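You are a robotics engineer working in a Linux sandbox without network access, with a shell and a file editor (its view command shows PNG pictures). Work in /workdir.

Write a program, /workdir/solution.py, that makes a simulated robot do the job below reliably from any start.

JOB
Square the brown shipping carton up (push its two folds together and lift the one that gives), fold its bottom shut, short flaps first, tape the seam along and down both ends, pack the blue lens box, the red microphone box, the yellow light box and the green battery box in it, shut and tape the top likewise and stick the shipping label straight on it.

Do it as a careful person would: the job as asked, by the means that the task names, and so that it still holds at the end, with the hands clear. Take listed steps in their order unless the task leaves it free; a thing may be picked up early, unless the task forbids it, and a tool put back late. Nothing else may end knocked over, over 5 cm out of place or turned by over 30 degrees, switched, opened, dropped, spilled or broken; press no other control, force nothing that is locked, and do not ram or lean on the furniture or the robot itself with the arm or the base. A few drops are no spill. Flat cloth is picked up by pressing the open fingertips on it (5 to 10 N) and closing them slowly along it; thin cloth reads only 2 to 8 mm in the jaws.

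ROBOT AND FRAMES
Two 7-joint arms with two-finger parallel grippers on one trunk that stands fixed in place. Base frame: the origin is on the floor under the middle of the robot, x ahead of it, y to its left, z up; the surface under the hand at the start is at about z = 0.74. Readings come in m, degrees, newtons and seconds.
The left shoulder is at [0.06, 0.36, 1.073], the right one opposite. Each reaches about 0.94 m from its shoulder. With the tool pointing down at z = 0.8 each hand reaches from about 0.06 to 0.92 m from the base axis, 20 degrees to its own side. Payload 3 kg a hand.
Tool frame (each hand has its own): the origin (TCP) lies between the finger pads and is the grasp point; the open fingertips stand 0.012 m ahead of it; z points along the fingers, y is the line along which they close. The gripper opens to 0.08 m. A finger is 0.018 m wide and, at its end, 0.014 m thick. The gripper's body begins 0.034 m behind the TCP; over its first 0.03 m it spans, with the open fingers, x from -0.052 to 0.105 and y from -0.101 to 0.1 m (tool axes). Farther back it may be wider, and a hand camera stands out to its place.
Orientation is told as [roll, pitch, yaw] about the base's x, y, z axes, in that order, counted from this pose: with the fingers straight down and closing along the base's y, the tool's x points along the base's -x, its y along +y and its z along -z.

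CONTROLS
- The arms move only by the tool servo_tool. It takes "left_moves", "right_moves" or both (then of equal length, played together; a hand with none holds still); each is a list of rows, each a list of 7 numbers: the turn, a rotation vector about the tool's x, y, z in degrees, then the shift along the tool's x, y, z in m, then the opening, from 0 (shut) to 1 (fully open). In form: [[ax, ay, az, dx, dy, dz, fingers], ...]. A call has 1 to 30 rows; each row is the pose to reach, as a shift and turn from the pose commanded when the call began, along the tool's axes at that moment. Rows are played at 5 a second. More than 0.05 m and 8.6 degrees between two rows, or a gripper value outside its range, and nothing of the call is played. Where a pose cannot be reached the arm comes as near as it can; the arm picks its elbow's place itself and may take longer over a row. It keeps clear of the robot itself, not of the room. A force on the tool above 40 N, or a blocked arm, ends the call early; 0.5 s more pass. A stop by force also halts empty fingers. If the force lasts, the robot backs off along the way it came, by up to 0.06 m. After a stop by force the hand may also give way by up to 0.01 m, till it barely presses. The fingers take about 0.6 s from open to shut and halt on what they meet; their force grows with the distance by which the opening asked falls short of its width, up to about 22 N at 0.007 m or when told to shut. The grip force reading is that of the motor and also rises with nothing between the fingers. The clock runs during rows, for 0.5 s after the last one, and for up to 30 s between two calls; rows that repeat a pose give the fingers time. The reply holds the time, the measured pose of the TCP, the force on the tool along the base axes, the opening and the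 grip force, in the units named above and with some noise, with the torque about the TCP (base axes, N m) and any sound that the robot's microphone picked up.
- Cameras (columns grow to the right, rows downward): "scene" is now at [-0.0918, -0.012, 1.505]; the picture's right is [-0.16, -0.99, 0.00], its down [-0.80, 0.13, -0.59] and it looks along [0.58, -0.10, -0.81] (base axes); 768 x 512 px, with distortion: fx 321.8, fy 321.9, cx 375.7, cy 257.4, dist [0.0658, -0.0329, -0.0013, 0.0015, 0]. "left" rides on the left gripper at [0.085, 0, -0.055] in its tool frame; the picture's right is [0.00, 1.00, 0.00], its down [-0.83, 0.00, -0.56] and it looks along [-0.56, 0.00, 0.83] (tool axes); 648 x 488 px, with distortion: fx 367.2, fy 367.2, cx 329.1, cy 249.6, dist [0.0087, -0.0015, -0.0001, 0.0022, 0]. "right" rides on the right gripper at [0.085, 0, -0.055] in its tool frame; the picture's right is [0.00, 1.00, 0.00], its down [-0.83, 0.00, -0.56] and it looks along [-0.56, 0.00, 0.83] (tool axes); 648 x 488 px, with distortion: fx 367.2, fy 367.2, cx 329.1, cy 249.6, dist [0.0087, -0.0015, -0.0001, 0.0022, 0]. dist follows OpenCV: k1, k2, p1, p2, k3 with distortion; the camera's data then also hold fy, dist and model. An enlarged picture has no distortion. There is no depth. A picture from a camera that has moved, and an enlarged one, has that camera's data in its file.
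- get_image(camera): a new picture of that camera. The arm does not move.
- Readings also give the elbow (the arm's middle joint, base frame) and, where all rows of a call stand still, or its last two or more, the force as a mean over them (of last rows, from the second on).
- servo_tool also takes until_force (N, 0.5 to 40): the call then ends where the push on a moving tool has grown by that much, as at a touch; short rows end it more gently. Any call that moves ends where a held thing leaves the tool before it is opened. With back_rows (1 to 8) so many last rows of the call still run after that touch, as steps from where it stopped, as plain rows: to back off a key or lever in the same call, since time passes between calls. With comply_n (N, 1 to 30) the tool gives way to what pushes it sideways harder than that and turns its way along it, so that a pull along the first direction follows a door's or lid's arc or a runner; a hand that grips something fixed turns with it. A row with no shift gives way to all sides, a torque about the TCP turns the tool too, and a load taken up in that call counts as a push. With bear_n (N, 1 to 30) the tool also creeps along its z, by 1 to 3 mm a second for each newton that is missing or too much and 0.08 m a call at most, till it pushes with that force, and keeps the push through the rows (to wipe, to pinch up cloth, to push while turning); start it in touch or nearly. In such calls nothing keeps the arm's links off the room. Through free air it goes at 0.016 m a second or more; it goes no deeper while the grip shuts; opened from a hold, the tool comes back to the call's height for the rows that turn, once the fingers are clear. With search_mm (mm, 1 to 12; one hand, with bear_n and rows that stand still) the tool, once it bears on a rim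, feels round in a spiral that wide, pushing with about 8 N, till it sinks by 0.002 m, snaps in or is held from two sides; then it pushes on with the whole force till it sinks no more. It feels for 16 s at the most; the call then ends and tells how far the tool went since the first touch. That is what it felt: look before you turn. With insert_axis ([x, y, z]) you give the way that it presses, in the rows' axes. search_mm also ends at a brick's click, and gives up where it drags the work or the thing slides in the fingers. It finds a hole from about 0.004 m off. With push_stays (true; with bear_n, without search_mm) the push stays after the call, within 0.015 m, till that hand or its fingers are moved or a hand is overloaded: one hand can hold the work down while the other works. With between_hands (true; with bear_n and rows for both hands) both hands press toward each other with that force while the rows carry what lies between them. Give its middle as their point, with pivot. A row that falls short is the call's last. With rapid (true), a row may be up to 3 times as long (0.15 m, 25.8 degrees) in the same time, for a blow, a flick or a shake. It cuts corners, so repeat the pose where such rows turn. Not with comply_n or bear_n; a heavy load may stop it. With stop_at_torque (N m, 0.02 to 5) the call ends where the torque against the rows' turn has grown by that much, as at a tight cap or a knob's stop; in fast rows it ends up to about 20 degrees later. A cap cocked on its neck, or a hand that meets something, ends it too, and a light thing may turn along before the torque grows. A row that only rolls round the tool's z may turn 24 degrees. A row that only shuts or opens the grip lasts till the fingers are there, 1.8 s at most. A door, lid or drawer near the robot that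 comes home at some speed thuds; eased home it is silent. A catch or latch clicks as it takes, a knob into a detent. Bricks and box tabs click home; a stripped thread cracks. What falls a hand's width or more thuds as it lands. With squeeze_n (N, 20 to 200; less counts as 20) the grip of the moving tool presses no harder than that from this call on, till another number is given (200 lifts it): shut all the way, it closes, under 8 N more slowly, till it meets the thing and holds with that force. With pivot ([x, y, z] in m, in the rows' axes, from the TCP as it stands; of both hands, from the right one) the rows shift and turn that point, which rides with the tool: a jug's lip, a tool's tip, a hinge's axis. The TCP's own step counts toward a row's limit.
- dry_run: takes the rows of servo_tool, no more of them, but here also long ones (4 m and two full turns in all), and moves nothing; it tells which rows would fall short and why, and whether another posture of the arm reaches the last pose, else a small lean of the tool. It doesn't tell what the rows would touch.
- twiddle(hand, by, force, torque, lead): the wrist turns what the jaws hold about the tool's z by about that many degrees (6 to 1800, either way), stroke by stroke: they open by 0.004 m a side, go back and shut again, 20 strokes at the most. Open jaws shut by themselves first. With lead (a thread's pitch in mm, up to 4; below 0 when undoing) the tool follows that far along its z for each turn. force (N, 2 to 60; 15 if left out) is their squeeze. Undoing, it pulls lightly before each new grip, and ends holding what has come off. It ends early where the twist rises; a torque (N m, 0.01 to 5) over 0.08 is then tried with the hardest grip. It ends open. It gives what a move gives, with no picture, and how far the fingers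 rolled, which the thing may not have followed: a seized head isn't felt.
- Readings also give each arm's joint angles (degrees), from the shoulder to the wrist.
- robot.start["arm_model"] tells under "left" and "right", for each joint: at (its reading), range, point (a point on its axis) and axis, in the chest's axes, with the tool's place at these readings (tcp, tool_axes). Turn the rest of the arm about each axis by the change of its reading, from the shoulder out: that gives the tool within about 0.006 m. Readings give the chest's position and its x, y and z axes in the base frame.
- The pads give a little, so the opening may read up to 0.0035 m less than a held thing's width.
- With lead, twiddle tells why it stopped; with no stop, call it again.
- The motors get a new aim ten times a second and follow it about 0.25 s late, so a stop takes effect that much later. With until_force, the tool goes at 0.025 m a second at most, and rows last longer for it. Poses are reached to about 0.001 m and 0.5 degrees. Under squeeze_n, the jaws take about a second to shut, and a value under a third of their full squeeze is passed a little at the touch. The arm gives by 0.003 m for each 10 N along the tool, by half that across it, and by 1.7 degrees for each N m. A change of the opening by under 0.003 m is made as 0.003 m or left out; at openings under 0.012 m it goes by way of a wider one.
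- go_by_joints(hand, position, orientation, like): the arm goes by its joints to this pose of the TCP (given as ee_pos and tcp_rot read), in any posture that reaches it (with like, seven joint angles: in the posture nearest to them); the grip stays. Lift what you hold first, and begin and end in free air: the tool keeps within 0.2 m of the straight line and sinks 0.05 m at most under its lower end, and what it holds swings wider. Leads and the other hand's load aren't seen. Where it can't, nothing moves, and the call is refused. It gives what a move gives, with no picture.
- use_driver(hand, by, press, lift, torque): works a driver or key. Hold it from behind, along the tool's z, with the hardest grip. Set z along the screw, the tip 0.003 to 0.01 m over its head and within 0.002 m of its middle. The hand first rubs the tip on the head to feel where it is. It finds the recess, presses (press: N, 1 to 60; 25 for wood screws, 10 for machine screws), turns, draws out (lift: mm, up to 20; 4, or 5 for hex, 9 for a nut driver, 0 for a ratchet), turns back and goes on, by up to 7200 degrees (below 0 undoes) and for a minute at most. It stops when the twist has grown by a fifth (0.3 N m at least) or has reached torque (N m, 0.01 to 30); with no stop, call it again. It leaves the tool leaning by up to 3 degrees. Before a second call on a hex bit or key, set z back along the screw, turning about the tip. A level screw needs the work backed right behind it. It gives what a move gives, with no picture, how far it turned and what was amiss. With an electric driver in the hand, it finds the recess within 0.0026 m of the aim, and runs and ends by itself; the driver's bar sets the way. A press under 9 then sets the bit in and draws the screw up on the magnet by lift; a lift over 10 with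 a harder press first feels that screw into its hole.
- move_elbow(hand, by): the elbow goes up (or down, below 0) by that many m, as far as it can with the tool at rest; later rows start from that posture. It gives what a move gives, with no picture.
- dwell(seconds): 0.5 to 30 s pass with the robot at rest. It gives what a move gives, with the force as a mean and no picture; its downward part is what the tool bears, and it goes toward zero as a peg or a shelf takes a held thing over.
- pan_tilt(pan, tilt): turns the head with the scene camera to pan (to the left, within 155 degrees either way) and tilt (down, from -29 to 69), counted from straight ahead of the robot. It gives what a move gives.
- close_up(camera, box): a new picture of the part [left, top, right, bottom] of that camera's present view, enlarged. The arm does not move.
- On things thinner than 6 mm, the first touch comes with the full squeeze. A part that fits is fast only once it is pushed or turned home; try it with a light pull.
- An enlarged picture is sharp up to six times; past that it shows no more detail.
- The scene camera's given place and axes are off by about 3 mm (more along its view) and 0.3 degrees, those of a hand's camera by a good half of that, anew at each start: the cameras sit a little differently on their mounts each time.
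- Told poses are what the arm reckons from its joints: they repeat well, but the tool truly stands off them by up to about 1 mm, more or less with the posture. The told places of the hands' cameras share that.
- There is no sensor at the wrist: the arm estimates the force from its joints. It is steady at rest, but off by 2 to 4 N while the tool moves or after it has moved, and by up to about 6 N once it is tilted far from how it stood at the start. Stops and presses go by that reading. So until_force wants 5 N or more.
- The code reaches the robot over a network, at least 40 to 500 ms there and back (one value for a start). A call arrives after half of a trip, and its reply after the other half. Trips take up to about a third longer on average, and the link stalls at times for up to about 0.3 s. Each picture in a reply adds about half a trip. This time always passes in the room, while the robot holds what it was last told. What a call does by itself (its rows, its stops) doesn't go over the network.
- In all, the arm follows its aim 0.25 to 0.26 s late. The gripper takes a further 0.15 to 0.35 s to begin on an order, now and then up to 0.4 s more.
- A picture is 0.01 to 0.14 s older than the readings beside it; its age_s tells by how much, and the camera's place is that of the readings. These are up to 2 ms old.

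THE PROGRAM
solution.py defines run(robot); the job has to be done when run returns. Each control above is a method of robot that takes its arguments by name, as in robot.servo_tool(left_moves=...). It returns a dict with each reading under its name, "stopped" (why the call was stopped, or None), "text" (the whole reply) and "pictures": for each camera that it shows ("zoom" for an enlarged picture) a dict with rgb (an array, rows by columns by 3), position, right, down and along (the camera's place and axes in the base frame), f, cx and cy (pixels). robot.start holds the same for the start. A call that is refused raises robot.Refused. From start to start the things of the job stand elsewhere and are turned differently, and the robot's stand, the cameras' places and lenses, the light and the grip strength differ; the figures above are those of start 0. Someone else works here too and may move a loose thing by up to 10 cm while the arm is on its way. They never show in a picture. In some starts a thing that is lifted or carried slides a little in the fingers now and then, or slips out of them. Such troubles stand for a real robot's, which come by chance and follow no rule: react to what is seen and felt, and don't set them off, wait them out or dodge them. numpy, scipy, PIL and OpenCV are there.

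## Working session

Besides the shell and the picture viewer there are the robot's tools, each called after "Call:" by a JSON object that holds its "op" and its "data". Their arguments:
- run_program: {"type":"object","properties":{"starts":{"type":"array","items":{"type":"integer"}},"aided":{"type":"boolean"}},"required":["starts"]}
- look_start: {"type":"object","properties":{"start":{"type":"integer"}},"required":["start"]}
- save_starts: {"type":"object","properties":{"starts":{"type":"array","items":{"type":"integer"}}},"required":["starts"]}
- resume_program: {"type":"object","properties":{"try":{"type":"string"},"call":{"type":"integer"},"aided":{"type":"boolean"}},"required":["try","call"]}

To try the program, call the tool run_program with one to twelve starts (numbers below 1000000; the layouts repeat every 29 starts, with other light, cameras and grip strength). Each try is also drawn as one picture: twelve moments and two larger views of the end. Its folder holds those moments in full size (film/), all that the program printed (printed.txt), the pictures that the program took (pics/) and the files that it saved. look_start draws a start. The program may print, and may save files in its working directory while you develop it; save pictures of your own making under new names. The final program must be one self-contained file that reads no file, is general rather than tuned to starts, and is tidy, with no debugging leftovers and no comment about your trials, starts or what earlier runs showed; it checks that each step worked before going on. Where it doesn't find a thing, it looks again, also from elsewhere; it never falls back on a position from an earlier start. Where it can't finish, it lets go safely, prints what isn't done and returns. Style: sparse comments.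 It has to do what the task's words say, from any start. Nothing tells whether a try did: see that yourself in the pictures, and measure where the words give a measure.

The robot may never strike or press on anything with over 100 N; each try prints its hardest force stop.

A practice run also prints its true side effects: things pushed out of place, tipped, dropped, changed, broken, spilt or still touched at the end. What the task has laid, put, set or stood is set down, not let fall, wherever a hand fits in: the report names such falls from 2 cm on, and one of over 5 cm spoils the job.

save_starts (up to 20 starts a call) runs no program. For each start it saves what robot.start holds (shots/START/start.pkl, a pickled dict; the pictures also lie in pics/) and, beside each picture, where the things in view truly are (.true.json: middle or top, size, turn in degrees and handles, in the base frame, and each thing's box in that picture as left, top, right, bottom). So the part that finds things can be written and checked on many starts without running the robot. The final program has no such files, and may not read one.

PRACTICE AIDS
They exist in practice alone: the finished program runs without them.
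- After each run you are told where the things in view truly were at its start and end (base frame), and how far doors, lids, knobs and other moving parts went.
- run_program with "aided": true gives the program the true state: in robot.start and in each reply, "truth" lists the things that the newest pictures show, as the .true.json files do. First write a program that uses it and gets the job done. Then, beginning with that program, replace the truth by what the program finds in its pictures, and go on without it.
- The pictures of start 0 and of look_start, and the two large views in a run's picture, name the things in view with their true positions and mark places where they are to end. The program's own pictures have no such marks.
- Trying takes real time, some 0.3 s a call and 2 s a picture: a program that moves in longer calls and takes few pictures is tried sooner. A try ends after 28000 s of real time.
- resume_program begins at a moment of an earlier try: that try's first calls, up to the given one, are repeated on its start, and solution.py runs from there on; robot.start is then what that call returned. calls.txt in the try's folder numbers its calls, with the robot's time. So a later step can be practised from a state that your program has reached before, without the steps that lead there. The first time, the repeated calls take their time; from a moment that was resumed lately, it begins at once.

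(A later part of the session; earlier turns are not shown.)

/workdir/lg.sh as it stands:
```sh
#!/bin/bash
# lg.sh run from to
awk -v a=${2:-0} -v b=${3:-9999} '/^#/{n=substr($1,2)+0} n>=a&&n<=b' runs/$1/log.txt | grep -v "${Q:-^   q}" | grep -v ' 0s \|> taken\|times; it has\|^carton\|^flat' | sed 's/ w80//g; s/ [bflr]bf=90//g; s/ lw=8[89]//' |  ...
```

Call:
{"op": "run_program", "data": {"starts": [30,34,35,49,39,50], "aided": true}}

```text
start 30: the program ran to its end; ended at 12 s after 9 calls; force stops 1, the hardest at 40 N; side effects: gear carton left is still touched; gear carton left bottom is still touched; gear carton left top is still touched; picture: runs/041_start30/film.png
truly, at the start (base frame, m): brown shipping carton middle [0.439, 0.19, 0.742], turned -83.0 degrees; blue lens box middle [0.508, 0.487, 0.766], turned -86.0 degrees; brown shipping carton inside top [0.394, 0.185, 0.823], turned -83.0 degrees; red microphone box middle [0.482, 0.399, 0.76], turned -2.0 degrees; yellow light box middle [0.375, 0.489, 0.759], turned 3.0 degrees; green battery box middle [0.358, 0.399, 0.758], turned -5.0 degrees; shipping label middle [0.5, -0.297, 0.825], turned -90.0 degrees; brown shipping carton back wall middle [0.458, 0.031, 0.751], turned to 178.0 degrees (shut 90.0, open 0.0); brown shipping carton back top flap middle [0.549, 0.042, 0.751], turned to 0.0 degrees (shut 90.0, open 0.0); brown shipping carton back bottom flap middle [0.367, 0.02, 0.751], turned to 0.0 degrees (shut 90.0, open 0.0); brown shipping carton front top flap middle [0.529, 0.201, 0.742], turned to 0.0 degrees (shut 90.0, open 0.0); brown shipping carton left wall middle [0.435, 0.22, 0.748], turned to 2.0 degrees (shut 90.0, open 0.0); brown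 shipping carton left top flap middle [0.522, 0.231, 0.748], turned to 0.0 degrees (shut 90.0, open 0.0); shallow goods tray middle [0.43, 0.445, 0.747], turned -90.0 degrees; brown shipping carton front bottom flap middle [0.348, 0.179, 0.742], turned to 0.0 degrees (shut 90.0, open 0.0); brown shipping carton left bottom flap middle [0.348, 0.209, 0.748], turned to 0.0 degrees (shut 90.0, open 0.0)
truly, at the end (base frame, m): brown shipping carton middle [0.439, 0.19, 0.742], turned -83.0 degrees; blue lens box middle [0.508, 0.487, 0.766], turned -86.0 degrees; brown shipping carton inside top [0.394, 0.185, 0.823], turned -83.0 degrees; red microphone box middle [0.482, 0.399, 0.76], turned -2.0 degrees; yellow light box middle [0.375, 0.489, 0.759], turned 3.0 degrees; green battery box middle [0.358, 0.399, 0.758], turned -5.0 degrees; shipping label middle [0.5, -0.297, 0.825], turned -90.0 degrees; brown shipping carton left wall middle [0.435, 0.22, 0.748], turned to 2.0 degrees (shut 90.0, open 0.0); brown shipping carton right wall middle [0.462, 0.001, 0.745], turned to 2.0 degrees (shut 90.0, open 0.0); brown shipping carton back wall middle [0.458, 0.031, 0.751], turned to 178.0 degrees (shut 90.0, open 0.0); brown shipping carton left top flap middle [0.522, 0.231, 0.748], turned to 0.0 degrees (shut 90.0, open 0.0); brown shipping carton right top flap middle [0.548, 0.012, 0.745], turned to 0.0 degrees (shut 90.0, open 0.0); brown shipping carton left bottom flap middle [0.348, 0.209, 0.748], turned to 0.0 degrees (shut 90.0, open 0.0); brown shipping carton right bottom flap middle [0.375, -0.009, 0.745], turned to 0.0 degrees (shut 90.0, open 0.0); brown shipping carton back top flap middle [0.549, 0.042, 0.751], turned to 0.0 degrees (shut 90.0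, open 0.0); brown shipping carton front top flap middle [0.529, 0.201, 0.742], turned to 0.1 degrees (shut 90.0, open 0.0)
truly, parts that move: brown shipping carton back wall turns from 90 (shut) to 0 (open) degrees: 178 at the start, 178 to 178 on the way, 178 at the end; brown shipping carton back top flap turns from 90 (shut) to 0 (open) degrees: 0 at the start, 0 to 0 on the way, 0 at the end; brown shipping carton back bottom flap turns from 90 (shut) to 0 (open) degrees: 0 at the start, 0 to 0 on the way, 0 at the end; brown shipping carton front top flap turns from 90 (shut) to 0 (open) degrees: 0 at the start, 0 to 0.1 on the way, 0.1 at the end; brown shipping carton left wall turns from 90 (shut) to 0 (open) degrees: 2 at the start, 2 to 2 on the way, 2 at the end; brown shipping carton left top flap turns from 90 (shut) to 0 (open) degrees: 0 at the start, 0 to 0 on the way, 0 at the end; brown shipping carton front bottom flap turns from 90 (shut) to 0 (open) degrees: 0 at the start, 0 to 0 on the way, 0 at the end; brown shipping carton left bottom flap turns from 90 (shut) to 0 (open) degrees: 0 at the start, 0 to 0 on the way, 0 at the end
Stopped: stopped in row 4 (left hand): the force on the tool passed its limit at 40 N (the readings are from after the stop); the commanded pose is now the measured one. Not done: squaring the carton up, folding the bottom shut, taping the bottom, turning the carton over, packing the goods, folding the top shut, taping the top, sticking the label on.

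start 34: the program ran to its end; ended at 320 s after 172 calls; force stops 0; side effects: none; picture: runs/041_start34/film.png
truly, at the start (base frame, m): brown shipping carton middle [0.648, 0.053, 0.742], turned -108.0 degrees; blue lens box middle [0.758, 0.337, 0.766], turned -86.0 degrees; brown shipping carton inside top [0.606, 0.066, 0.823], turned -108.0 degrees; red microphone box middle [0.732, 0.249, 0.76], turned -2.0 degrees; yellow light box middle [0.625, 0.339, 0.759], turned 3.0 degrees; green battery box middle [0.608, 0.249, 0.758], turned -5.0 degrees; shipping label middle [0.75, -0.447, 0.825], turned -90.0 degrees; brown shipping carton back wall middle [0.6, -0.099, 0.751], turned to 178.0 degrees (shut 90.0, open 0.0); brown shipping carton back bottom flap middle [0.513, -0.072, 0.751], turned to 0.0 degrees (shut 90.0, open 0.0); brown shipping carton back top flap middle [0.687, -0.127, 0.751], turned to 0.0 degrees (shut 90.0, open 0.0); shallow goods tray middle [0.68, 0.295, 0.747], turned -90.0 degrees; brown shipping carton front bottom flap middle [0.561, 0.081, 0.742], turned to 0.0 degrees (shut 90.0, open 0.0); brown shipping carton left wall middle [0.658, 0.081, 0.748], turned to 2.0 degrees (shut 90.0, open 0.0); red tape gun middle [0.69, -0.322, 0.779], turned 0.0 degrees; brown shipping carton left bottom flap middle [0.574, 0.108, 0.748], turned to 0.0 degrees (shut 90.0, open 0.0); brown shipping carton front top flap middle [0.735, 0.025, 0.742], turned to 0.0 degrees (shut 90.0, open 0.0)
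truly, at the end (base frame, m): brown shipping carton middle [0.566, 0.046, 0.792], turned 0.0 degrees; blue lens box middle [0.497, -0.024, 0.769], turned 0.0 degrees; red microphone box middle [0.574, -0.03, 0.76], turned 90.0 degrees; yellow light box middle [0.572, -0.064, 0.791], turned 90.0 degrees; green battery box middle [0.569, 0.006, 0.79], turned 0.0 degrees; shipping label middle [0.75, -0.447, 0.825], turned -90.0 degrees; brown shipping carton right top flap middle [0.681, -0.036, 0.88], turned to 0.1 degrees (shut 90.0, open 0.0); brown shipping carton left top flap middle [0.457, -0.036, 0.88], turned to -0.0 degrees (shut 90.0, open 0.0); brown shipping carton right wall middle [0.681, -0.036, 0.792], turned to 87.6 degrees (shut 90.0, open 0.0); brown shipping carton left wall middle [0.457, -0.036, 0.792], turned to 87.6 degrees (shut 90.0, open 0.0); brown shipping carton front top flap middle [0.566, 0.073, 0.874], turned to -40.8 degrees (shut 90.0, open 0.0); brown shipping carton back top flap middle [0.572, -0.144, 0.874], turned to -41.1 degrees (shut 90.0, open 0.0); brown shipping carton right bottom flap middle [0.64, -0.037, 0.746], turned to 90.0 degrees (shut 90.0, open 0.0); brown shipping carton back wall middle [0.572, -0.118, 0.792], turned to 92.4 degrees (shut 90.0, open 0.0); brown shipping carton left bottom flap middle [0.498, -0.034, 0.746], turned to 90.0 degrees (shut 90.0, open 0.0); brown shipping carton back bottom flap middle [0.572, -0.077, 0.742], turned to 90.1 degrees (shut 90.0, open 0.0)
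truly, parts that move: brown shipping carton back wall turns from 90 (shut) to 0 (open) degrees: 178 at the start, 45 to 178 on the way, 92.4 at the end; brown shipping carton back bottom flap turns from 90 (shut) to 0 (open) degrees: 0 at the start, 0 to 90.3 on the way, 90.1 at the end; brown shipping carton back top flap turns from 90 (shut) to 0 (open) degrees: 0 at the start, -83.8 to 0.6 on the way, -41.1 at the end; brown shipping carton front bottom flap turns from 90 (shut) to 0 (open) degrees: 0 at the start, 0 to 90.4 on the way, 90.3 at the end; brown shipping carton left wall turns from 90 (shut) to 0 (open) degrees: 2 at the start, 2 to 135 on the way, 87.6 at the end; brown shipping carton left bottom flap turns from 90 (shut) to 0 (open) degrees: 0 at the start, 0 to 172 on the way, 90 at the end; brown shipping carton front top flap turns from 90 (shut) to 0 (open) degrees: 0 at the start, -83 to 1.3 on the way, -40.8 at the end; brown shipping carton left top flap turns from 90 (shut) to 0 (open) degrees: 0 at the start, 0 to 0 on the way, -0 at the end
Stopped: the left hand could not reach its goal. Not done: folding the top shut, taping the top, sticking the label on.

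start 35: the program ran to its end; ended at 24 s after 18 calls; force stops 1, the hardest at 40 N; side effects: gear carton is still touched; gear carton back is still touched; gear carton left is still touched; picture: runs/041_start35/film.png
truly, at the start (base frame, m): blue lens box middle [0.547, 0.284, 0.766], turned -89.0 degrees; brown shipping carton inside top [0.364, -0.004, 0.823], turned -92.0 degrees; red microphone box middle [0.517, 0.198, 0.76], turned -5.0 degrees; yellow light box middle [0.414, 0.293, 0.759], turned 0.0 degrees; green battery box middle [0.393, 0.204, 0.758], turned -8.0 degrees; shipping label middle [0.5, -0.498, 0.825], turned -93.0 degrees; brown shipping carton back top flap middle [0.494, -0.169, 0.751], turned to 0.0 degrees (shut 90.0, open 0.0); brown shipping carton back wall middle [0.402, -0.166, 0.751], turned to 178.0 degrees (shut 90.0, open 0.0); brown shipping carton front top flap middle [0.5, -0.009, 0.742], turned to 0.0 degrees (shut 90.0, open 0.0); shallow goods tray middle [0.467, 0.246, 0.747], turned -93.0 degrees; brown shipping carton left top flap middle [0.497, 0.021, 0.748], turned to 0.0 degrees (shut 90.0, open 0.0); brown shipping carton left wall middle [0.409, 0.024, 0.748], turned to 2.0 degrees (shut 90.0, open 0.0); brown shipping carton back bottom flap middle [0.311, -0.162, 0.751], turned to 0.0 degrees (shut 90.0, open 0.0); red tape gun middle [0.446, -0.371, 0.779], turned -3.0 degrees; brown shipping carton front bottom flap middle [0.317, -0.002, 0.742], turned to 0.0 degrees (shut 90.0, open 0.0); brown shipping carton left bottom flap middle [0.322, 0.028, 0.748], turned to 0.0 degrees (shut 90.0, open 0.0)
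truly, at the end (base frame, m): brown shipping carton middle [0.378, 0.004, 0.742], turned -93.0 degrees; brown shipping carton inside top [0.334, 0.007, 0.823], turned -93.0 degrees; red microphone box middle [0.517, 0.198, 0.76], turned -5.0 degrees; yellow light box middle [0.414, 0.293, 0.759], turned 0.0 degrees; green battery box middle [0.393, 0.204, 0.758], turned -8.0 degrees; shipping label middle [0.5, -0.498, 0.825], turned -93.0 degrees; brown shipping carton left wall middle [0.38, 0.034, 0.748], turned to 2.0 degrees (shut 90.0, open 0.0); brown shipping carton right wall middle [0.369, -0.186, 0.745], turned to 2.0 degrees (shut 90.0, open 0.0); brown shipping carton back wall middle [0.37, -0.155, 0.751], turned to 178.0 degrees (shut 90.0, open 0.0); brown shipping carton right bottom flap middle [0.282, -0.181, 0.745], turned to 0.0 degrees (shut 90.0, open 0.0); brown shipping carton left top flap middle [0.467, 0.03, 0.748], turned to 0.0 degrees (shut 90.0, open 0.0); brown shipping carton left bottom flap middle [0.293, 0.039, 0.748], turned to 0.2 degrees (shut 90.0, open 0.0); brown shipping carton right top flap middle [0.456, -0.19, 0.745], turned to 0.0 degrees (shut 90.0, open 0.0); red tape gun middle [0.446, -0.371, 0.779], turned -3.0 degrees; brown shipping carton back bottom flap middle [0.279, -0.151, 0.751], turned to 0.0 degrees (shut 90.0, open 0.0); shallow goods tray middle [0.467, 0.246, 0.747], turned -93.0 degrees
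truly, parts that move: brown shipping carton back top flap turns from 90 (shut) to 0 (open) degrees: 0 at the start, 0 to 0 on the way, 0 at the end; brown shipping carton back wall turns from 90 (shut) to 0 (open) degrees: 178 at the start, 178 to 178 on the way, 178 at the end; brown shipping carton front top flap turns from 90 (shut) to 0 (open) degrees: 0 at the start, 0 to 0 on the way, 0 at the end; brown shipping carton left top flap turns from 90 (shut) to 0 (open) degrees: 0 at the start, 0 to 0 on the way, 0 at the end; brown shipping carton left wall turns from 90 (shut) to 0 (open) degrees: 2 at the start, 2 to 2 on the way, 2 at the end; brown shipping carton back bottom flap turns from 90 (shut) to 0 (open) degrees: 0 at the start, 0 to 0 on the way, 0 at the end; brown shipping carton front bottom flap turns from 90 (shut) to 0 (open) degrees: 0 at the start, 0 to 0.1 on the way, 0.1 at the end; brown shipping carton left bottom flap turns from 90 (shut) to 0 (open) degrees: 0 at the start, 0 to 0.2 on the way, 0.2 at the end
Stopped: stopped in row 5 (right hand): the force on the tool passed its limit at 40 N (the readings are from after the stop); the commanded pose is now the measured one. Not done: squaring the carton up, folding the bottom shut, taping the bottom, turning the carton over, packing the goods, folding the top shut, taping the top, sticking the label on.

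start 49: the program ran to its end; ended at 23 s after 18 calls; force stops 1, the hardest at 40 N; side effects: gear carton is still touched; gear carton back is still touched; gear carton left is still touched; picture: runs/041_start49/film.png
truly, at the start (base frame, m): brown shipping carton middle [0.49, -0.016, 0.742], turned -76.0 degrees; blue lens box middle [0.568, 0.277, 0.766], turned -88.0 degrees; brown shipping carton inside top [0.447, -0.027, 0.823], turned -76.0 degrees; red microphone box middle [0.538, 0.19, 0.76], turned -4.0 degrees; yellow light box middle [0.435, 0.284, 0.759], turned 1.0 degrees; green battery box middle [0.414, 0.195, 0.758], turned -7.0 degrees; shipping label middle [0.53, -0.506, 0.825], turned -92.0 degrees; shallow goods tray middle [0.488, 0.238, 0.747], turned -92.0 degrees; brown shipping carton left top flap middle [0.568, 0.034, 0.748], turned to 0.0 degrees (shut 90.0, open 0.0); brown shipping carton back wall middle [0.528, -0.172, 0.751], turned to 178.0 degrees (shut 90.0, open 0.0); brown shipping carton left wall middle [0.483, 0.013, 0.748], turned to 2.0 degrees (shut 90.0, open 0.0); brown shipping carton back bottom flap middle [0.44, -0.194, 0.751], turned to 0.0 degrees (shut 90.0, open 0.0); brown shipping carton front top flap middle [0.579, 0.005, 0.742], turned to 0.0 degrees (shut 90.0, open 0.0); brown shipping carton back top flap middle [0.617, -0.15, 0.751], turned to 0.0 degrees (shut 90.0, open 0.0); brown shipping carton left bottom flap middle [0.398, -0.008, 0.748], turned to 0.0 degrees (shut 90.0, open 0.0); brown shipping carton front bottom flap middle [0.401, -0.038, 0.742], turned to 0.0 degrees (shut 90.0, open 0.0)
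truly, at the end (base frame, m): brown shipping carton middle [0.4, -0.007, 0.742], turned -92.0 degrees; blue lens box middle [0.568, 0.277, 0.766], turned -88.0 degrees; brown shipping carton inside top [0.356, -0.005, 0.823], turned -92.0 degrees; red microphone box middle [0.538, 0.19, 0.76], turned -4.0 degrees; yellow light box middle [0.435, 0.284, 0.759], turned 1.0 degrees; green battery box middle [0.414, 0.195, 0.758], turned -7.0 degrees; shipping label middle [0.53, -0.506, 0.825], turned -92.0 degrees; brown shipping carton left wall middle [0.401, 0.023, 0.748], turned to 2.0 degrees (shut 90.0, open 0.0); brown shipping carton right wall middle [0.394, -0.197, 0.745], turned to 2.0 degrees (shut 90.0, open 0.0); brown shipping carton back wall middle [0.395, -0.167, 0.751], turned to 178.0 degrees (shut 90.0, open 0.0); brown shipping carton right bottom flap middle [0.306, -0.194, 0.745], turned to 0.0 degrees (shut 90.0, open 0.0); brown shipping carton left top flap middle [0.489, 0.02, 0.748], turned to 0.0 degrees (shut 90.0, open 0.0); brown shipping carton left bottom flap middle [0.314, 0.026, 0.748], turned to 0.1 degrees (shut 90.0, open 0.0); brown shipping carton right top flap middle [0.481, -0.2, 0.745], turned to 0.0 degrees (shut 90.0, open 0.0); red tape gun middle [0.474, -0.38, 0.779], turned -2.0 degrees; brown shipping carton back bottom flap middle [0.304, -0.164, 0.751], turned to 0.0 degrees (shut 90.0, open 0.0)
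truly, parts that move: brown shipping carton left top flap turns from 90 (shut) to 0 (open) degrees: 0 at the start, 0 to 0 on the way, 0 at the end; brown shipping carton back wall turns from 90 (shut) to 0 (open) degrees: 178 at the start, 178 to 178 on the way, 178 at the end; brown shipping carton left wall turns from 90 (shut) to 0 (open) degrees: 2 at the start, 2 to 2 on the way, 2 at the end; brown shipping carton back bottom flap turns from 90 (shut) to 0 (open) degrees: 0 at the start, 0 to 0 on the way, 0 at the end; brown shipping carton front top flap turns from 90 (shut) to 0 (open) degrees: 0 at the start, 0 to 0 on the way, 0 at the end; brown shipping carton back top flap turns from 90 (shut) to 0 (open) degrees: 0 at the start, 0 to 0 on the way, 0 at the end; brown shipping carton left bottom flap turns from 90 (shut) to 0 (open) degrees: 0 at the start, 0 to 0.1 on the way, 0.1 at the end; brown shipping carton front bottom flap turns from 90 (shut) to 0 (open) degrees: 0 at the start, 0 to 0.1 on the way, 0.1 at the end
Stopped: stopped in row 5 (right hand): the force on the tool passed its limit at 40 N (the readings are from after the stop); the commanded pose is now the measured one. Not done: squaring the carton up, folding the bottom shut, taping the bottom, turning the carton over, packing the goods, folding the top shut, taping the top, sticking the label on.

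start 39: the program ran to its end; ended at 24 s after 18 calls; force stops 1, the hardest at 40 N; side effects: gear carton is still touched; gear carton back is still touched; gear carton left is still touched; picture: runs/041_start39/film.png
truly, at the start (base frame, m): brown shipping carton middle [0.466, 0.022, 0.742], turned -113.0 degrees; blue lens box middle [0.519, 0.322, 0.766], turned -86.0 degrees; brown shipping carton inside top [0.425, 0.04, 0.823], turned -113.0 degrees; red microphone box middle [0.493, 0.234, 0.76], turned -2.0 degrees; yellow light box middle [0.386, 0.324, 0.759], turned 3.0 degrees; green battery box middle [0.369, 0.234, 0.758], turned -5.0 degrees; shipping label middle [0.512, -0.462, 0.825], turned -90.0 degrees; shallow goods tray middle [0.441, 0.28, 0.747], turned -90.0 degrees; carton leaflet middle [0.823, 0.036, 0.873], turned -82.0 degrees; brown shipping carton back top flap middle [0.486, -0.161, 0.751], turned to 0.0 degrees (shut 90.0, open 0.0); brown shipping carton front top flap middle [0.549, -0.014, 0.742], turned to 0.0 degrees (shut 90.0, open 0.0); brown shipping carton left top flap middle [0.558, 0.015, 0.748], turned to 0.0 degrees (shut 90.0, open 0.0); red tape gun middle [0.451, -0.338, 0.779], turned 0.0 degrees; brown shipping carton left bottom flap middle [0.397, 0.085, 0.748], turned to 0.0 degrees (shut 90.0, open 0.0); brown shipping carton back wall middle [0.402, -0.124, 0.751], turned to 178.0 degrees (shut 90.0, open 0.0); brown shipping carton left wall middle [0.478, 0.05, 0.748], turned to 2.0 degrees (shut 90.0, open 0.0)
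truly, at the end (base frame, m): brown shipping carton middle [0.364, 0.034, 0.742], turned -90.0 degrees; blue lens box middle [0.519, 0.322, 0.766], turned -86.0 degrees; brown shipping carton inside top [0.319, 0.034, 0.823], turned -90.0 degrees; red microphone box middle [0.493, 0.234, 0.76], turned -2.0 degrees; yellow light box middle [0.386, 0.324, 0.759], turned 3.0 degrees; green battery box middle [0.369, 0.234, 0.758], turned -5.0 degrees; shipping label middle [0.512, -0.462, 0.825], turned -90.0 degrees; brown shipping carton right wall middle [0.364, -0.156, 0.745], turned to 2.0 degrees (shut 90.0, open 0.0); brown shipping carton left wall middle [0.364, 0.064, 0.748], turned to 2.0 degrees (shut 90.0, open 0.0); brown shipping carton back wall middle [0.364, -0.126, 0.751], turned to 178.0 degrees (shut 90.0, open 0.0); brown shipping carton left top flap middle [0.451, 0.064, 0.748], turned to 0.0 degrees (shut 90.0, open 0.0); brown shipping carton right top flap middle [0.451, -0.156, 0.745], turned to -0.0 degrees (shut 90.0, open 0.0); brown shipping carton right bottom flap middle [0.276, -0.156, 0.745], turned to 0.0 degrees (shut 90.0, open 0.0); brown shipping carton left bottom flap middle [0.276, 0.064, 0.748], turned to 0.1 degrees (shut 90.0, open 0.0); red tape gun middle [0.451, -0.338, 0.779], turned 0.0 degrees; shallow goods tray middle [0.441, 0.28, 0.747], turned -90.0 degrees
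truly, parts that move: brown shipping carton back top flap turns from 90 (shut) to 0 (open) degrees: 0 at the start, 0 to 0 on the way, 0 at the end; brown shipping carton front top flap turns from 90 (shut) to 0 (open) degrees: 0 at the start, 0 to 0.1 on the way, 0.1 at the end; brown shipping carton left top flap turns from 90 (shut) to 0 (open) degrees: 0 at the start, 0 to 0 on the way, 0 at the end; brown shipping carton left bottom flap turns from 90 (shut) to 0 (open) degrees: 0 at the start, 0 to 0.1 on the way, 0.1 at the end; brown shipping carton back wall turns from 90 (shut) to 0 (open) degrees: 178 at the start, 178 to 178 on the way, 178 at the end; brown shipping carton left wall turns from 90 (shut) to 0 (open) degrees: 2 at the start, 2 to 2 on the way, 2 at the end; brown shipping carton back bottom flap turns from 90 (shut) to 0 (open) degrees: 0 at the start, 0 to 0 on the way, 0 at the end; brown shipping carton front bottom flap turns from 90 (shut) to 0 (open) degrees: 0 at the start, 0 to 0.1 on the way, 0.1 at the end
Stopped: stopped in row 5 (right hand): the force on the tool passed its limit at 40 N (the readings are from after the stop); the commanded pose is now the measured one. Not done: squaring the carton up, folding the bottom shut, taping the bottom, turning the carton over, packing the goods, folding the top shut, taping the top, sticking the label on.

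start 50: the program ran to its end; ended at 323 s after 173 calls; force stops 0; side effects: none; picture: runs/041_start50/film.png
truly, at the start (base frame, m): brown shipping carton middle [0.606, 0.091, 0.742], turned -99.0 degrees; blue lens box middle [0.71, 0.377, 0.766], turned -87.0 degrees; brown shipping carton inside top [0.562, 0.098, 0.823], turned -99.0 degrees; red microphone box middle [0.683, 0.289, 0.76], turned -3.0 degrees; yellow light box middle [0.577, 0.38, 0.759], turned 2.0 degrees; green battery box middle [0.559, 0.29, 0.758], turned -6.0 degrees; shipping label middle [0.695, -0.407, 0.825], turned -91.0 degrees; brown shipping carton back bottom flap middle [0.491, -0.052, 0.751], turned to 0.0 degrees (shut 90.0, open 0.0); brown shipping carton back wall middle [0.581, -0.067, 0.751], turned to 178.0 degrees (shut 90.0, open 0.0); brown shipping carton front bottom flap middle [0.516, 0.105, 0.742], turned to 0.0 degrees (shut 90.0, open 0.0); brown shipping carton left bottom flap middle [0.525, 0.135, 0.748], turned to 0.0 degrees (shut 90.0, open 0.0); brown shipping carton back top flap middle [0.671, -0.081, 0.751], turned to 0.0 degrees (shut 90.0, open 0.0); brown shipping carton left wall middle [0.611, 0.121, 0.748], turned to 2.0 degrees (shut 90.0, open 0.0); brown shipping carton front top flap middle [0.696, 0.077, 0.742], turned to 0.0 degrees (shut 90.0, open 0.0); brown shipping carton left top flap middle [0.697, 0.107, 0.748], turned to 0.0 degrees (shut 90.0, open 0.0); red tape gun middle [0.636, -0.282, 0.779], turned -1.0 degrees
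truly, at the end (base frame, m): brown shipping carton middle [0.568, 0.085, 0.792], turned -2.0 degrees; blue lens box middle [0.495, 0.02, 0.769], turned -3.0 degrees; yellow light box middle [0.569, -0.025, 0.791], turned -92.0 degrees; green battery box middle [0.57, 0.046, 0.79], turned -2.0 degrees; shipping label middle [0.695, -0.407, 0.825], turned -91.0 degrees; brown shipping carton left top flap middle [0.49, 0.007, 0.862], turned to 56.1 degrees (shut 90.0, open 0.0); brown shipping carton right top flap middle [0.646, -0.001, 0.862], turned to 55.9 degrees (shut 90.0, open 0.0); brown shipping carton left wall middle [0.457, 0.007, 0.792], turned to 87.6 degrees (shut 90.0, open 0.0); brown shipping carton right wall middle [0.68, -0.001, 0.792], turned to 87.6 degrees (shut 90.0, open 0.0); brown shipping carton front top flap middle [0.569, 0.112, 0.873], turned to -41.5 degrees (shut 90.0, open 0.0); brown shipping carton back top flap middle [0.568, -0.105, 0.874], turned to -41.2 degrees (shut 90.0, open 0.0); brown shipping carton left bottom flap middle [0.497, 0.007, 0.746], turned to 89.9 degrees (shut 90.0, open 0.0); brown shipping carton back wall middle [0.569, -0.079, 0.792], turned to 92.4 degrees (shut 90.0, open 0.0); brown shipping carton right bottom flap middle [0.639, -0.001, 0.746], turned to 89.9 degrees (shut 90.0, open 0.0); brown shipping carton front bottom flap middle [0.567, 0.044, 0.742], turned to 90.2 degrees (shut 90.0, open 0.0); brown shipping carton back bottom flap middle [0.57, -0.038, 0.742], turned to 90.1 degrees (shut 90.0, open 0.0)
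truly, parts that move: brown shipping carton back bottom flap turns from 90 (shut) to 0 (open) degrees: 0 at the start, 0 to 90.3 on the way, 90.1 at the end; brown shipping carton back wall turns from 90 (shut) to 0 (open) degrees: 178 at the start, 45 to 178 on the way, 92.4 at the end; brown shipping carton front bottom flap turns from 90 (shut) to 0 (open) degrees: 0 at the start, 0 to 90.4 on the way, 90.2 at the end; brown shipping carton left bottom flap turns from 90 (shut) to 0 (open) degrees: 0 at the start, 0 to 172 on the way, 89.9 at the end; brown shipping carton back top flap turns from 90 (shut) to 0 (open) degrees: 0 at the start, -83.8 to 3 on the way, -41.2 at the end; brown shipping carton left wall turns from 90 (shut) to 0 (open) degrees: 2 at the start, 2 to 135 on the way, 87.6 at the end; brown shipping carton front top flap turns from 90 (shut) to 0 (open) degrees: 0 at the start, -84.2 to 1.2 on the way, -41.5 at the end; brown shipping carton left top flap turns from 90 (shut) to 0 (open) degrees: 0 at the start, 0 to 110.2 on the way, 56.1 at the end
Stopped: the left hand could not reach its goal. Not done: folding the top shut, taping the top, sticking the label on.
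```

```bash
cd /workdir && Q=zzz ./lg.sh 041_start30 5 12 260; for s in 35 49 39; do echo; Q=zzz ./lg.sh 041_start$s 9 20 230 | grep -v '^   q'| tail -8; done; echo; Q=zzz ./lg.sh 041_start34 160 180 260; echo;  Q=zzz ./lg.sh 041_start50 160 180 260
```

```text
#5 7s square_up:353 L[0.426,0.299,0.98] F[0,0,0] R[0.472,-0.078,0.98] F[1,-2,2]  
   q [49, -34, -46, 159, -20, 45, -62, 0.02, 0.5, 1.37] [54, -3, -21, 138, 12, 41, -73, 0.12, -0.33, 1.39]
#9 10s slide_flat:334 L[0.434,0.225,0.788] F[-1,2,1] R[0.462,-0.003,0.793] F[0,2,3]  
   q [58, 18, -30, 153, 39, 15, -92, 0.18, 0.24, 1.35] [59, 28, -16, 128, 17, 26, -68, 0.19, -0.18, 1.31]
#10 12s slide_flat:335 L[0.435,0.224,0.762] F[1,2,2] R[0.463,-0.004,0.765] F[2,1,2]  
   q [42, 22, -14, 152, 35, 9, -90, 0.22, 0.25, 1.34] [57, 32, -13, 127, 19, 22, -69, 0.2, -0.17, 1.3]
   > stopped in row 4 (left hand): the force on the tool passed its limit at 40 N (the readings are from after the stop); the commanded pose is now the measured one

#10 12s slide_flat:335 L[0.409,0.029,0.763] F[-2,4,12] R[0.401,-0.201,0.765] F[-2,-1,9]  
#11 14s slide_flat:336 L[0.38,0.038,0.763] F[5,0,8] w79 R[0.366,-0.191,0.765] F[1,-2,8]  C[0.379,0.003,0.742] y-93 t0
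#12 15s slide_flat:337 L[0.378,0.039,0.788] F[-1,1,-1] R[0.365,-0.191,0.792] F[-1,0,2]  
#13 17s square_up:353 L[0.381,0.114,0.98] F[0,1,0] R[0.361,-0.266,0.981] F[-1,-1,1] q4!5  
#17 20s square_up:361 L[0.386,0.131,0.784] F[-1,2,-1] w48 R[0.363,-0.281,0.79] F[-2,-1,2] w48 q4!7  
#18 22s square_up:362 L[0.385,0.13,0.754] F[0,2,2] w48 R[0.363,-0.281,0.761] F[-2,-1,3] w48  
#19 24s square_up:363 L[0.385,0.122,0.754] F[0,4,0] w48 R[0.363,-0.273,0.76] F[1,-4,3] w48  
   > stopped in row 5 (right hand): the force on the tool passed its limit at 40 N (the readings are from after the stop); the commanded pose is now the measured one

#10 11s slide_flat:335 L[0.482,0.018,0.762] F[-1,2,8] R[0.538,-0.205,0.765] F[-1,-2,7]  
#11 14s slide_flat:336 L[0.401,0.028,0.762] F[4,0,8] R[0.392,-0.201,0.765] F[5,0,9]  C[0.4,-0.007,0.742] y-92 t0
#12 16s slide_flat:337 L[0.399,0.029,0.787] F[0,0,-1] R[0.39,-0.202,0.792] F[2,0,-1]  
#13 18s square_up:353 L[0.401,0.104,0.98] F[1,0,-1] R[0.388,-0.276,0.98] F[2,-1,1] q4!9  
#17 20s square_up:361 L[0.404,0.12,0.783] F[0,1,1] w48 R[0.39,-0.293,0.79] F[0,-1,-1] w48 q4!9  
#18 22s square_up:362 L[0.405,0.12,0.754] F[-1,0,1] w48 R[0.39,-0.292,0.76] F[0,-1,1] w48  
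#19 23s square_up:363 L[0.404,0.112,0.754] F[1,4,0] w48 R[0.389,-0.284,0.759] F[0,-5,2] w48  
   > stopped in row 5 (right hand): the force on the tool passed its limit at 40 N (the readings are from after the stop); the commanded pose is now the measured one

#10 11s slide_flat:335 L[0.48,0.055,0.762] F[-3,2,8] R[0.39,-0.158,0.765] F[-1,-2,10]  
#11 14s slide_flat:336 L[0.365,0.068,0.762] F[2,2,6] w79 R[0.364,-0.162,0.765] F[3,-2,8]  C[0.365,0.033,0.742] y-90 t0
#12 16s slide_flat:337 L[0.364,0.068,0.788] F[0,0,-1] R[0.362,-0.163,0.792] F[-1,1,0]  
#13 18s square_up:353 L[0.362,0.143,0.98] F[0,0,-2] R[0.362,-0.237,0.98] F[-1,-1,-1] q4!7  
#17 21s square_up:361 L[0.365,0.16,0.783] F[-2,0,-1] w48 R[0.365,-0.252,0.79] F[-1,-1,2] w48  
#18 22s square_up:362 L[0.366,0.16,0.753] F[-1,0,-1] w48 R[0.364,-0.252,0.76] F[-1,-1,0] w48  
#19 24s square_up:363 L[0.364,0.152,0.753] F[0,2,-1] w48 R[0.364,-0.244,0.759] F[1,-3,0] w48  
   > stopped in row 5 (right hand): the force on the tool passed its limit at 40 N (the readings are from after the stop); the commanded pose is now the measured one

#160 295s take_item:597 L[0.608,0.249,0.772] F[1,0,-2] R[0.57,-0.227,1.033] F[2,1,2]  btf=-41 ftf=-41
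   q [-11, 40, 30, 114, -62, 56, -33, 0.32, 0.37, 1.27] [28, -2, -18, 129, 24, 53, -95, 0.13, -0.35, 1.39]
#161 297s take_item:598 L[0.608,0.249,0.772] F[0,1,-2] w66 R[0.57,-0.227,1.033] F[2,1,2]  btf=-41 ftf=-41
   q [-11, 40, 30, 114, -62, 56, -33, 0.32, 0.37, 1.27] [28, -2, -18, 129, 24, 53, -95, 0.13, -0.35, 1.39]
#162 299s take_item:599 L[0.608,0.25,0.971] F[0,3,-2] w66 R[0.57,-0.226,1.033] F[2,1,1]  battery[0.608,0.25,0.957] y-5 t0 btf=-41 ftf=-41
   q [-19, 17, 41, 117, -42, 66, -51, 0.22, 0.36, 1.36] [28, -2, -18, 129, 24, 53, -95, 0.13, -0.35, 1.39]
#163 302s put_in:610 L[0.569,0.005,0.983] F[0,1,-1] w66 R[0.57,-0.226,1.033] F[2,1,1]  battery[0.569,0.005,0.969] y0 t0 btf=-41 ftf=-41
   q [8, 36, 43, 89, -41, 89, -30, 0.28, 0.27, 1.29] [28, -2, -18, 129, 24, 53, -95, 0.13, -0.35, 1.39]
#164 304s put_in:612 L[0.569,0.005,0.853] F[0,0,-3] w66 R[0.57,-0.226,1.033] F[1,1,0]  battery[0.569,0.006,0.839] y0 t0 ftf=-41
   q [10, 46, 39, 92, -48, 79, -24, 0.32, 0.26, 1.24] [28, -2, -18, 129, 24, 53, -95, 0.13, -0.35, 1.39]
#165 306s put_in:613 L[0.569,0.006,0.81] F[-1,4,-1] w66 R[0.57,-0.226,1.033] F[1,1,0]  battery[0.569,0.006,0.796] y0 t0 ftf=-41
   q [11, 51, 38, 91, -51, 77, -22, 0.33, 0.26, 1.22] [28, -2, -18, 129, 24, 53, -95, 0.13, -0.35, 1.39]
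#166 308s put_in:614 L[0.569,0.005,0.81] F[0,0,0] w78 R[0.57,-0.226,1.033] F[1,1,0]  battery[0.569,0.006,0.79] y0 t0 ftf=-41
   q [11, 51, 38, 91, -50, 77, -22, 0.33, 0.26, 1.22] [28, -2, -18, 129, 24, 53, -95, 0.13, -0.35, 1.39]
#167 311s put_in:615 L[0.569,0.005,0.984] F[-1,1,-2] w78 R[0.57,-0.226,1.033] F[1,1,-1]  btf=-41 ftf=-41
   q [7, 36, 44, 89, -42, 90, -30, 0.29, 0.27, 1.29] [28, -2, -18, 129, 24, 53, -95, 0.13, -0.35, 1.39]
#168 313s look:306 L[0.569,0.154,1.033] F[-3,4,0] w78 R[0.57,-0.226,1.033] F[2,1,0]  btf=-41 ftf=-41
   q [-48, 0, 65, 126, 25, 50, -88, 0.14, 0.34, 1.39] [28, -2, -18, 129, 24, 53, -95, 0.13, -0.35, 1.39]
#169 316s look:308 L[0.569,0.154,1.033] F[-1,4,-1] w78 R[0.57,-0.226,1.033] F[2,1,0]  btf=-41 ftf=-41
   q [-48, 0, 65, 126, 25, 50, -88, 0.14, 0.34, 1.39] [28, -2, -18, 129, 24, 53, -95, 0.13, -0.35, 1.39]
#173 320s fold_top:450 L[0.437,-0.025,0.986] F[-1,2,-2] w78 R[0.704,-0.036,0.981] F[1,1,0]  btf=-41 ftf=-41
   q [-54, -41, 92, 124, 47, 64, 10, 0.0, 0.14, 1.31] [19, 36, 11, 80, -7, 65, -150, 0.29, -0.27, 1.28]
   > left hand out of reach, approached as far as the arm can: row 12 (row 12: the arm would meet the other arm; short by 0.012 m and 4.0 degrees)

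#160 295s take_item:599 L[0.559,0.29,0.972] F[0,-1,-1] w66 R[0.57,-0.185,1.033] F[0,3,0]  battery[0.559,0.292,0.957] y-6 t0 btf=-41 ftf=-42
   q [-38, 6, 54, 130, -39, 59, -55, 0.16, 0.36, 1.38] [-2, -1, 16, 128, 25, 51, -92, 0.13, -0.34, 1.39]
#161 297s put_in:610 L[0.568,0.046,0.983] F[0,1,0] w66 R[0.569,-0.185,1.033] F[-1,2,0]  battery[0.568,0.047,0.969] y0 t0 btf=-41 ftf=-42
   q [-4, 35, 53, 96, -45, 88, -29, 0.29, 0.31, 1.3] [-2, -1, 16, 128, 25, 51, -92, 0.13, -0.34, 1.39]
#162 299s put_in:612 L[0.568,0.045,0.853] F[0,0,1] w66 R[0.569,-0.185,1.033] F[-1,2,0]  battery[0.568,0.047,0.839] y0 t0 ftf=-42
   q [0, 46, 46, 99, -53, 79, -22, 0.33, 0.3, 1.25] [-2, -1, 16, 128, 25, 51, -92, 0.13, -0.34, 1.39]
#163 302s put_in:613 L[0.568,0.046,0.81] F[0,0,0] w66 R[0.569,-0.185,1.033] F[-1,2,0]  battery[0.568,0.047,0.796] y0 t0 ftf=-42
   q [2, 50, 43, 98, -55, 76, -21, 0.34, 0.3, 1.23] [-2, -1, 16, 128, 25, 51, -92, 0.13, -0.34, 1.39]
#164 304s put_in:614 L[0.568,0.046,0.81] F[0,0,1] w77 R[0.569,-0.185,1.033] F[-1,2,0]  battery[0.568,0.047,0.79] y0 t0 ftf=-42
   q [2, 50, 43, 98, -55, 76, -21, 0.34, 0.3, 1.23] [-2, -1, 16, 128, 25, 51, -92, 0.13, -0.34, 1.39]
#165 307s put_in:615 L[0.568,0.046,0.983] F[0,0,0] w77 R[0.57,-0.185,1.033] F[-1,2,0]  btf=-41 ftf=-42
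   q [-4, 35, 53, 96, -45, 88, -29, 0.29, 0.31, 1.3] [-2, -1, 16, 128, 25, 51, -92, 0.13, -0.34, 1.39]
#166 309s look:306 L[0.568,0.194,1.033] F[0,0,-1] w77 R[0.568,-0.186,1.033] F[-1,2,0]  btf=-41 ftf=-42
   q [-78, 27, 96, 129, -10, 48, -67, 0.17, 0.48, 1.36] [-2, -1, 16, 128, 26, 51, -92, 0.13, -0.34, 1.39]
#167 314s look:308 L[0.569,0.194,1.032] F[0,0,-1] w77 R[0.568,-0.186,1.033] F[-1,2,0]  btf=-41 ftf=-42
   q [41, -2, -27, 128, 24, 51, -92, 0.13, 0.35, 1.39] [-2, -1, 16, 128, 25, 51, -92, 0.13, -0.34, 1.39]
#171 317s fold_top:450 L[0.433,0.004,0.982] F[0,0,1] w77 R[0.702,0.004,0.981] F[1,2,-3]  btf=-41 ftf=-42
   q [41, 1, 3, 131, 0, 48, 44, 0.13, 0.3, 1.39] [13, 42, 24, 73, -17, 68, -142, 0.31, -0.27, 1.26]
#172 318s fold_top:451 L[0.434,0.004,0.901] F[-1,-1,1] w77 R[0.701,0.005,0.901] F[1,2,-1]  btf=-41 ftf=-42
   q [40, 10, 3, 134, -1, 36, 44, 0.16, 0.27, 1.37] [14, 47, 23, 77, -19, 60, -141, 0.33, -0.26, 1.23]
#173 321s fold_top:453 L[0.495,0.004,0.844] F[6,-1,4] R[0.642,0.005,0.843] F[-3,1,4]  C[0.568,0.085,0.792] y-2 t90 battery[0.57,0.046,0.79] y-2 t0 ftf=-42 lens[0.495,0.02,0.769] y-3 t0 light[0.569,-0.025,0.791] y-92 t0 ltf=110 microphone[0.572,0.011,0.76] y88 
   q [61, 23, -23, 134, -36, 10, 75, 0.18, 0.21, 1.33] [12, 57, 26, 68, -10, 79, -145, 0.35, -0.26, 1.18]
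#174 323s fold_top:454 L[0.494,0.004,0.886] F[0,0,0] R[0.647,0.004,0.895] F[0,1,-2]  btf=-41 ftf=-42 ltf=56 rtf=56
   q [44, 16, -5, 131, -14, 25, 52, 0.18, 0.25, 1.35] [12, 43, 24, 84, -13, 64, -142, 0.32, -0.27, 1.25]
   > left hand out of reach, approached as far as the arm can: row 3 (row 3: the arm would meet the other arm; short by 0.011 m and 2.0 degrees)
```

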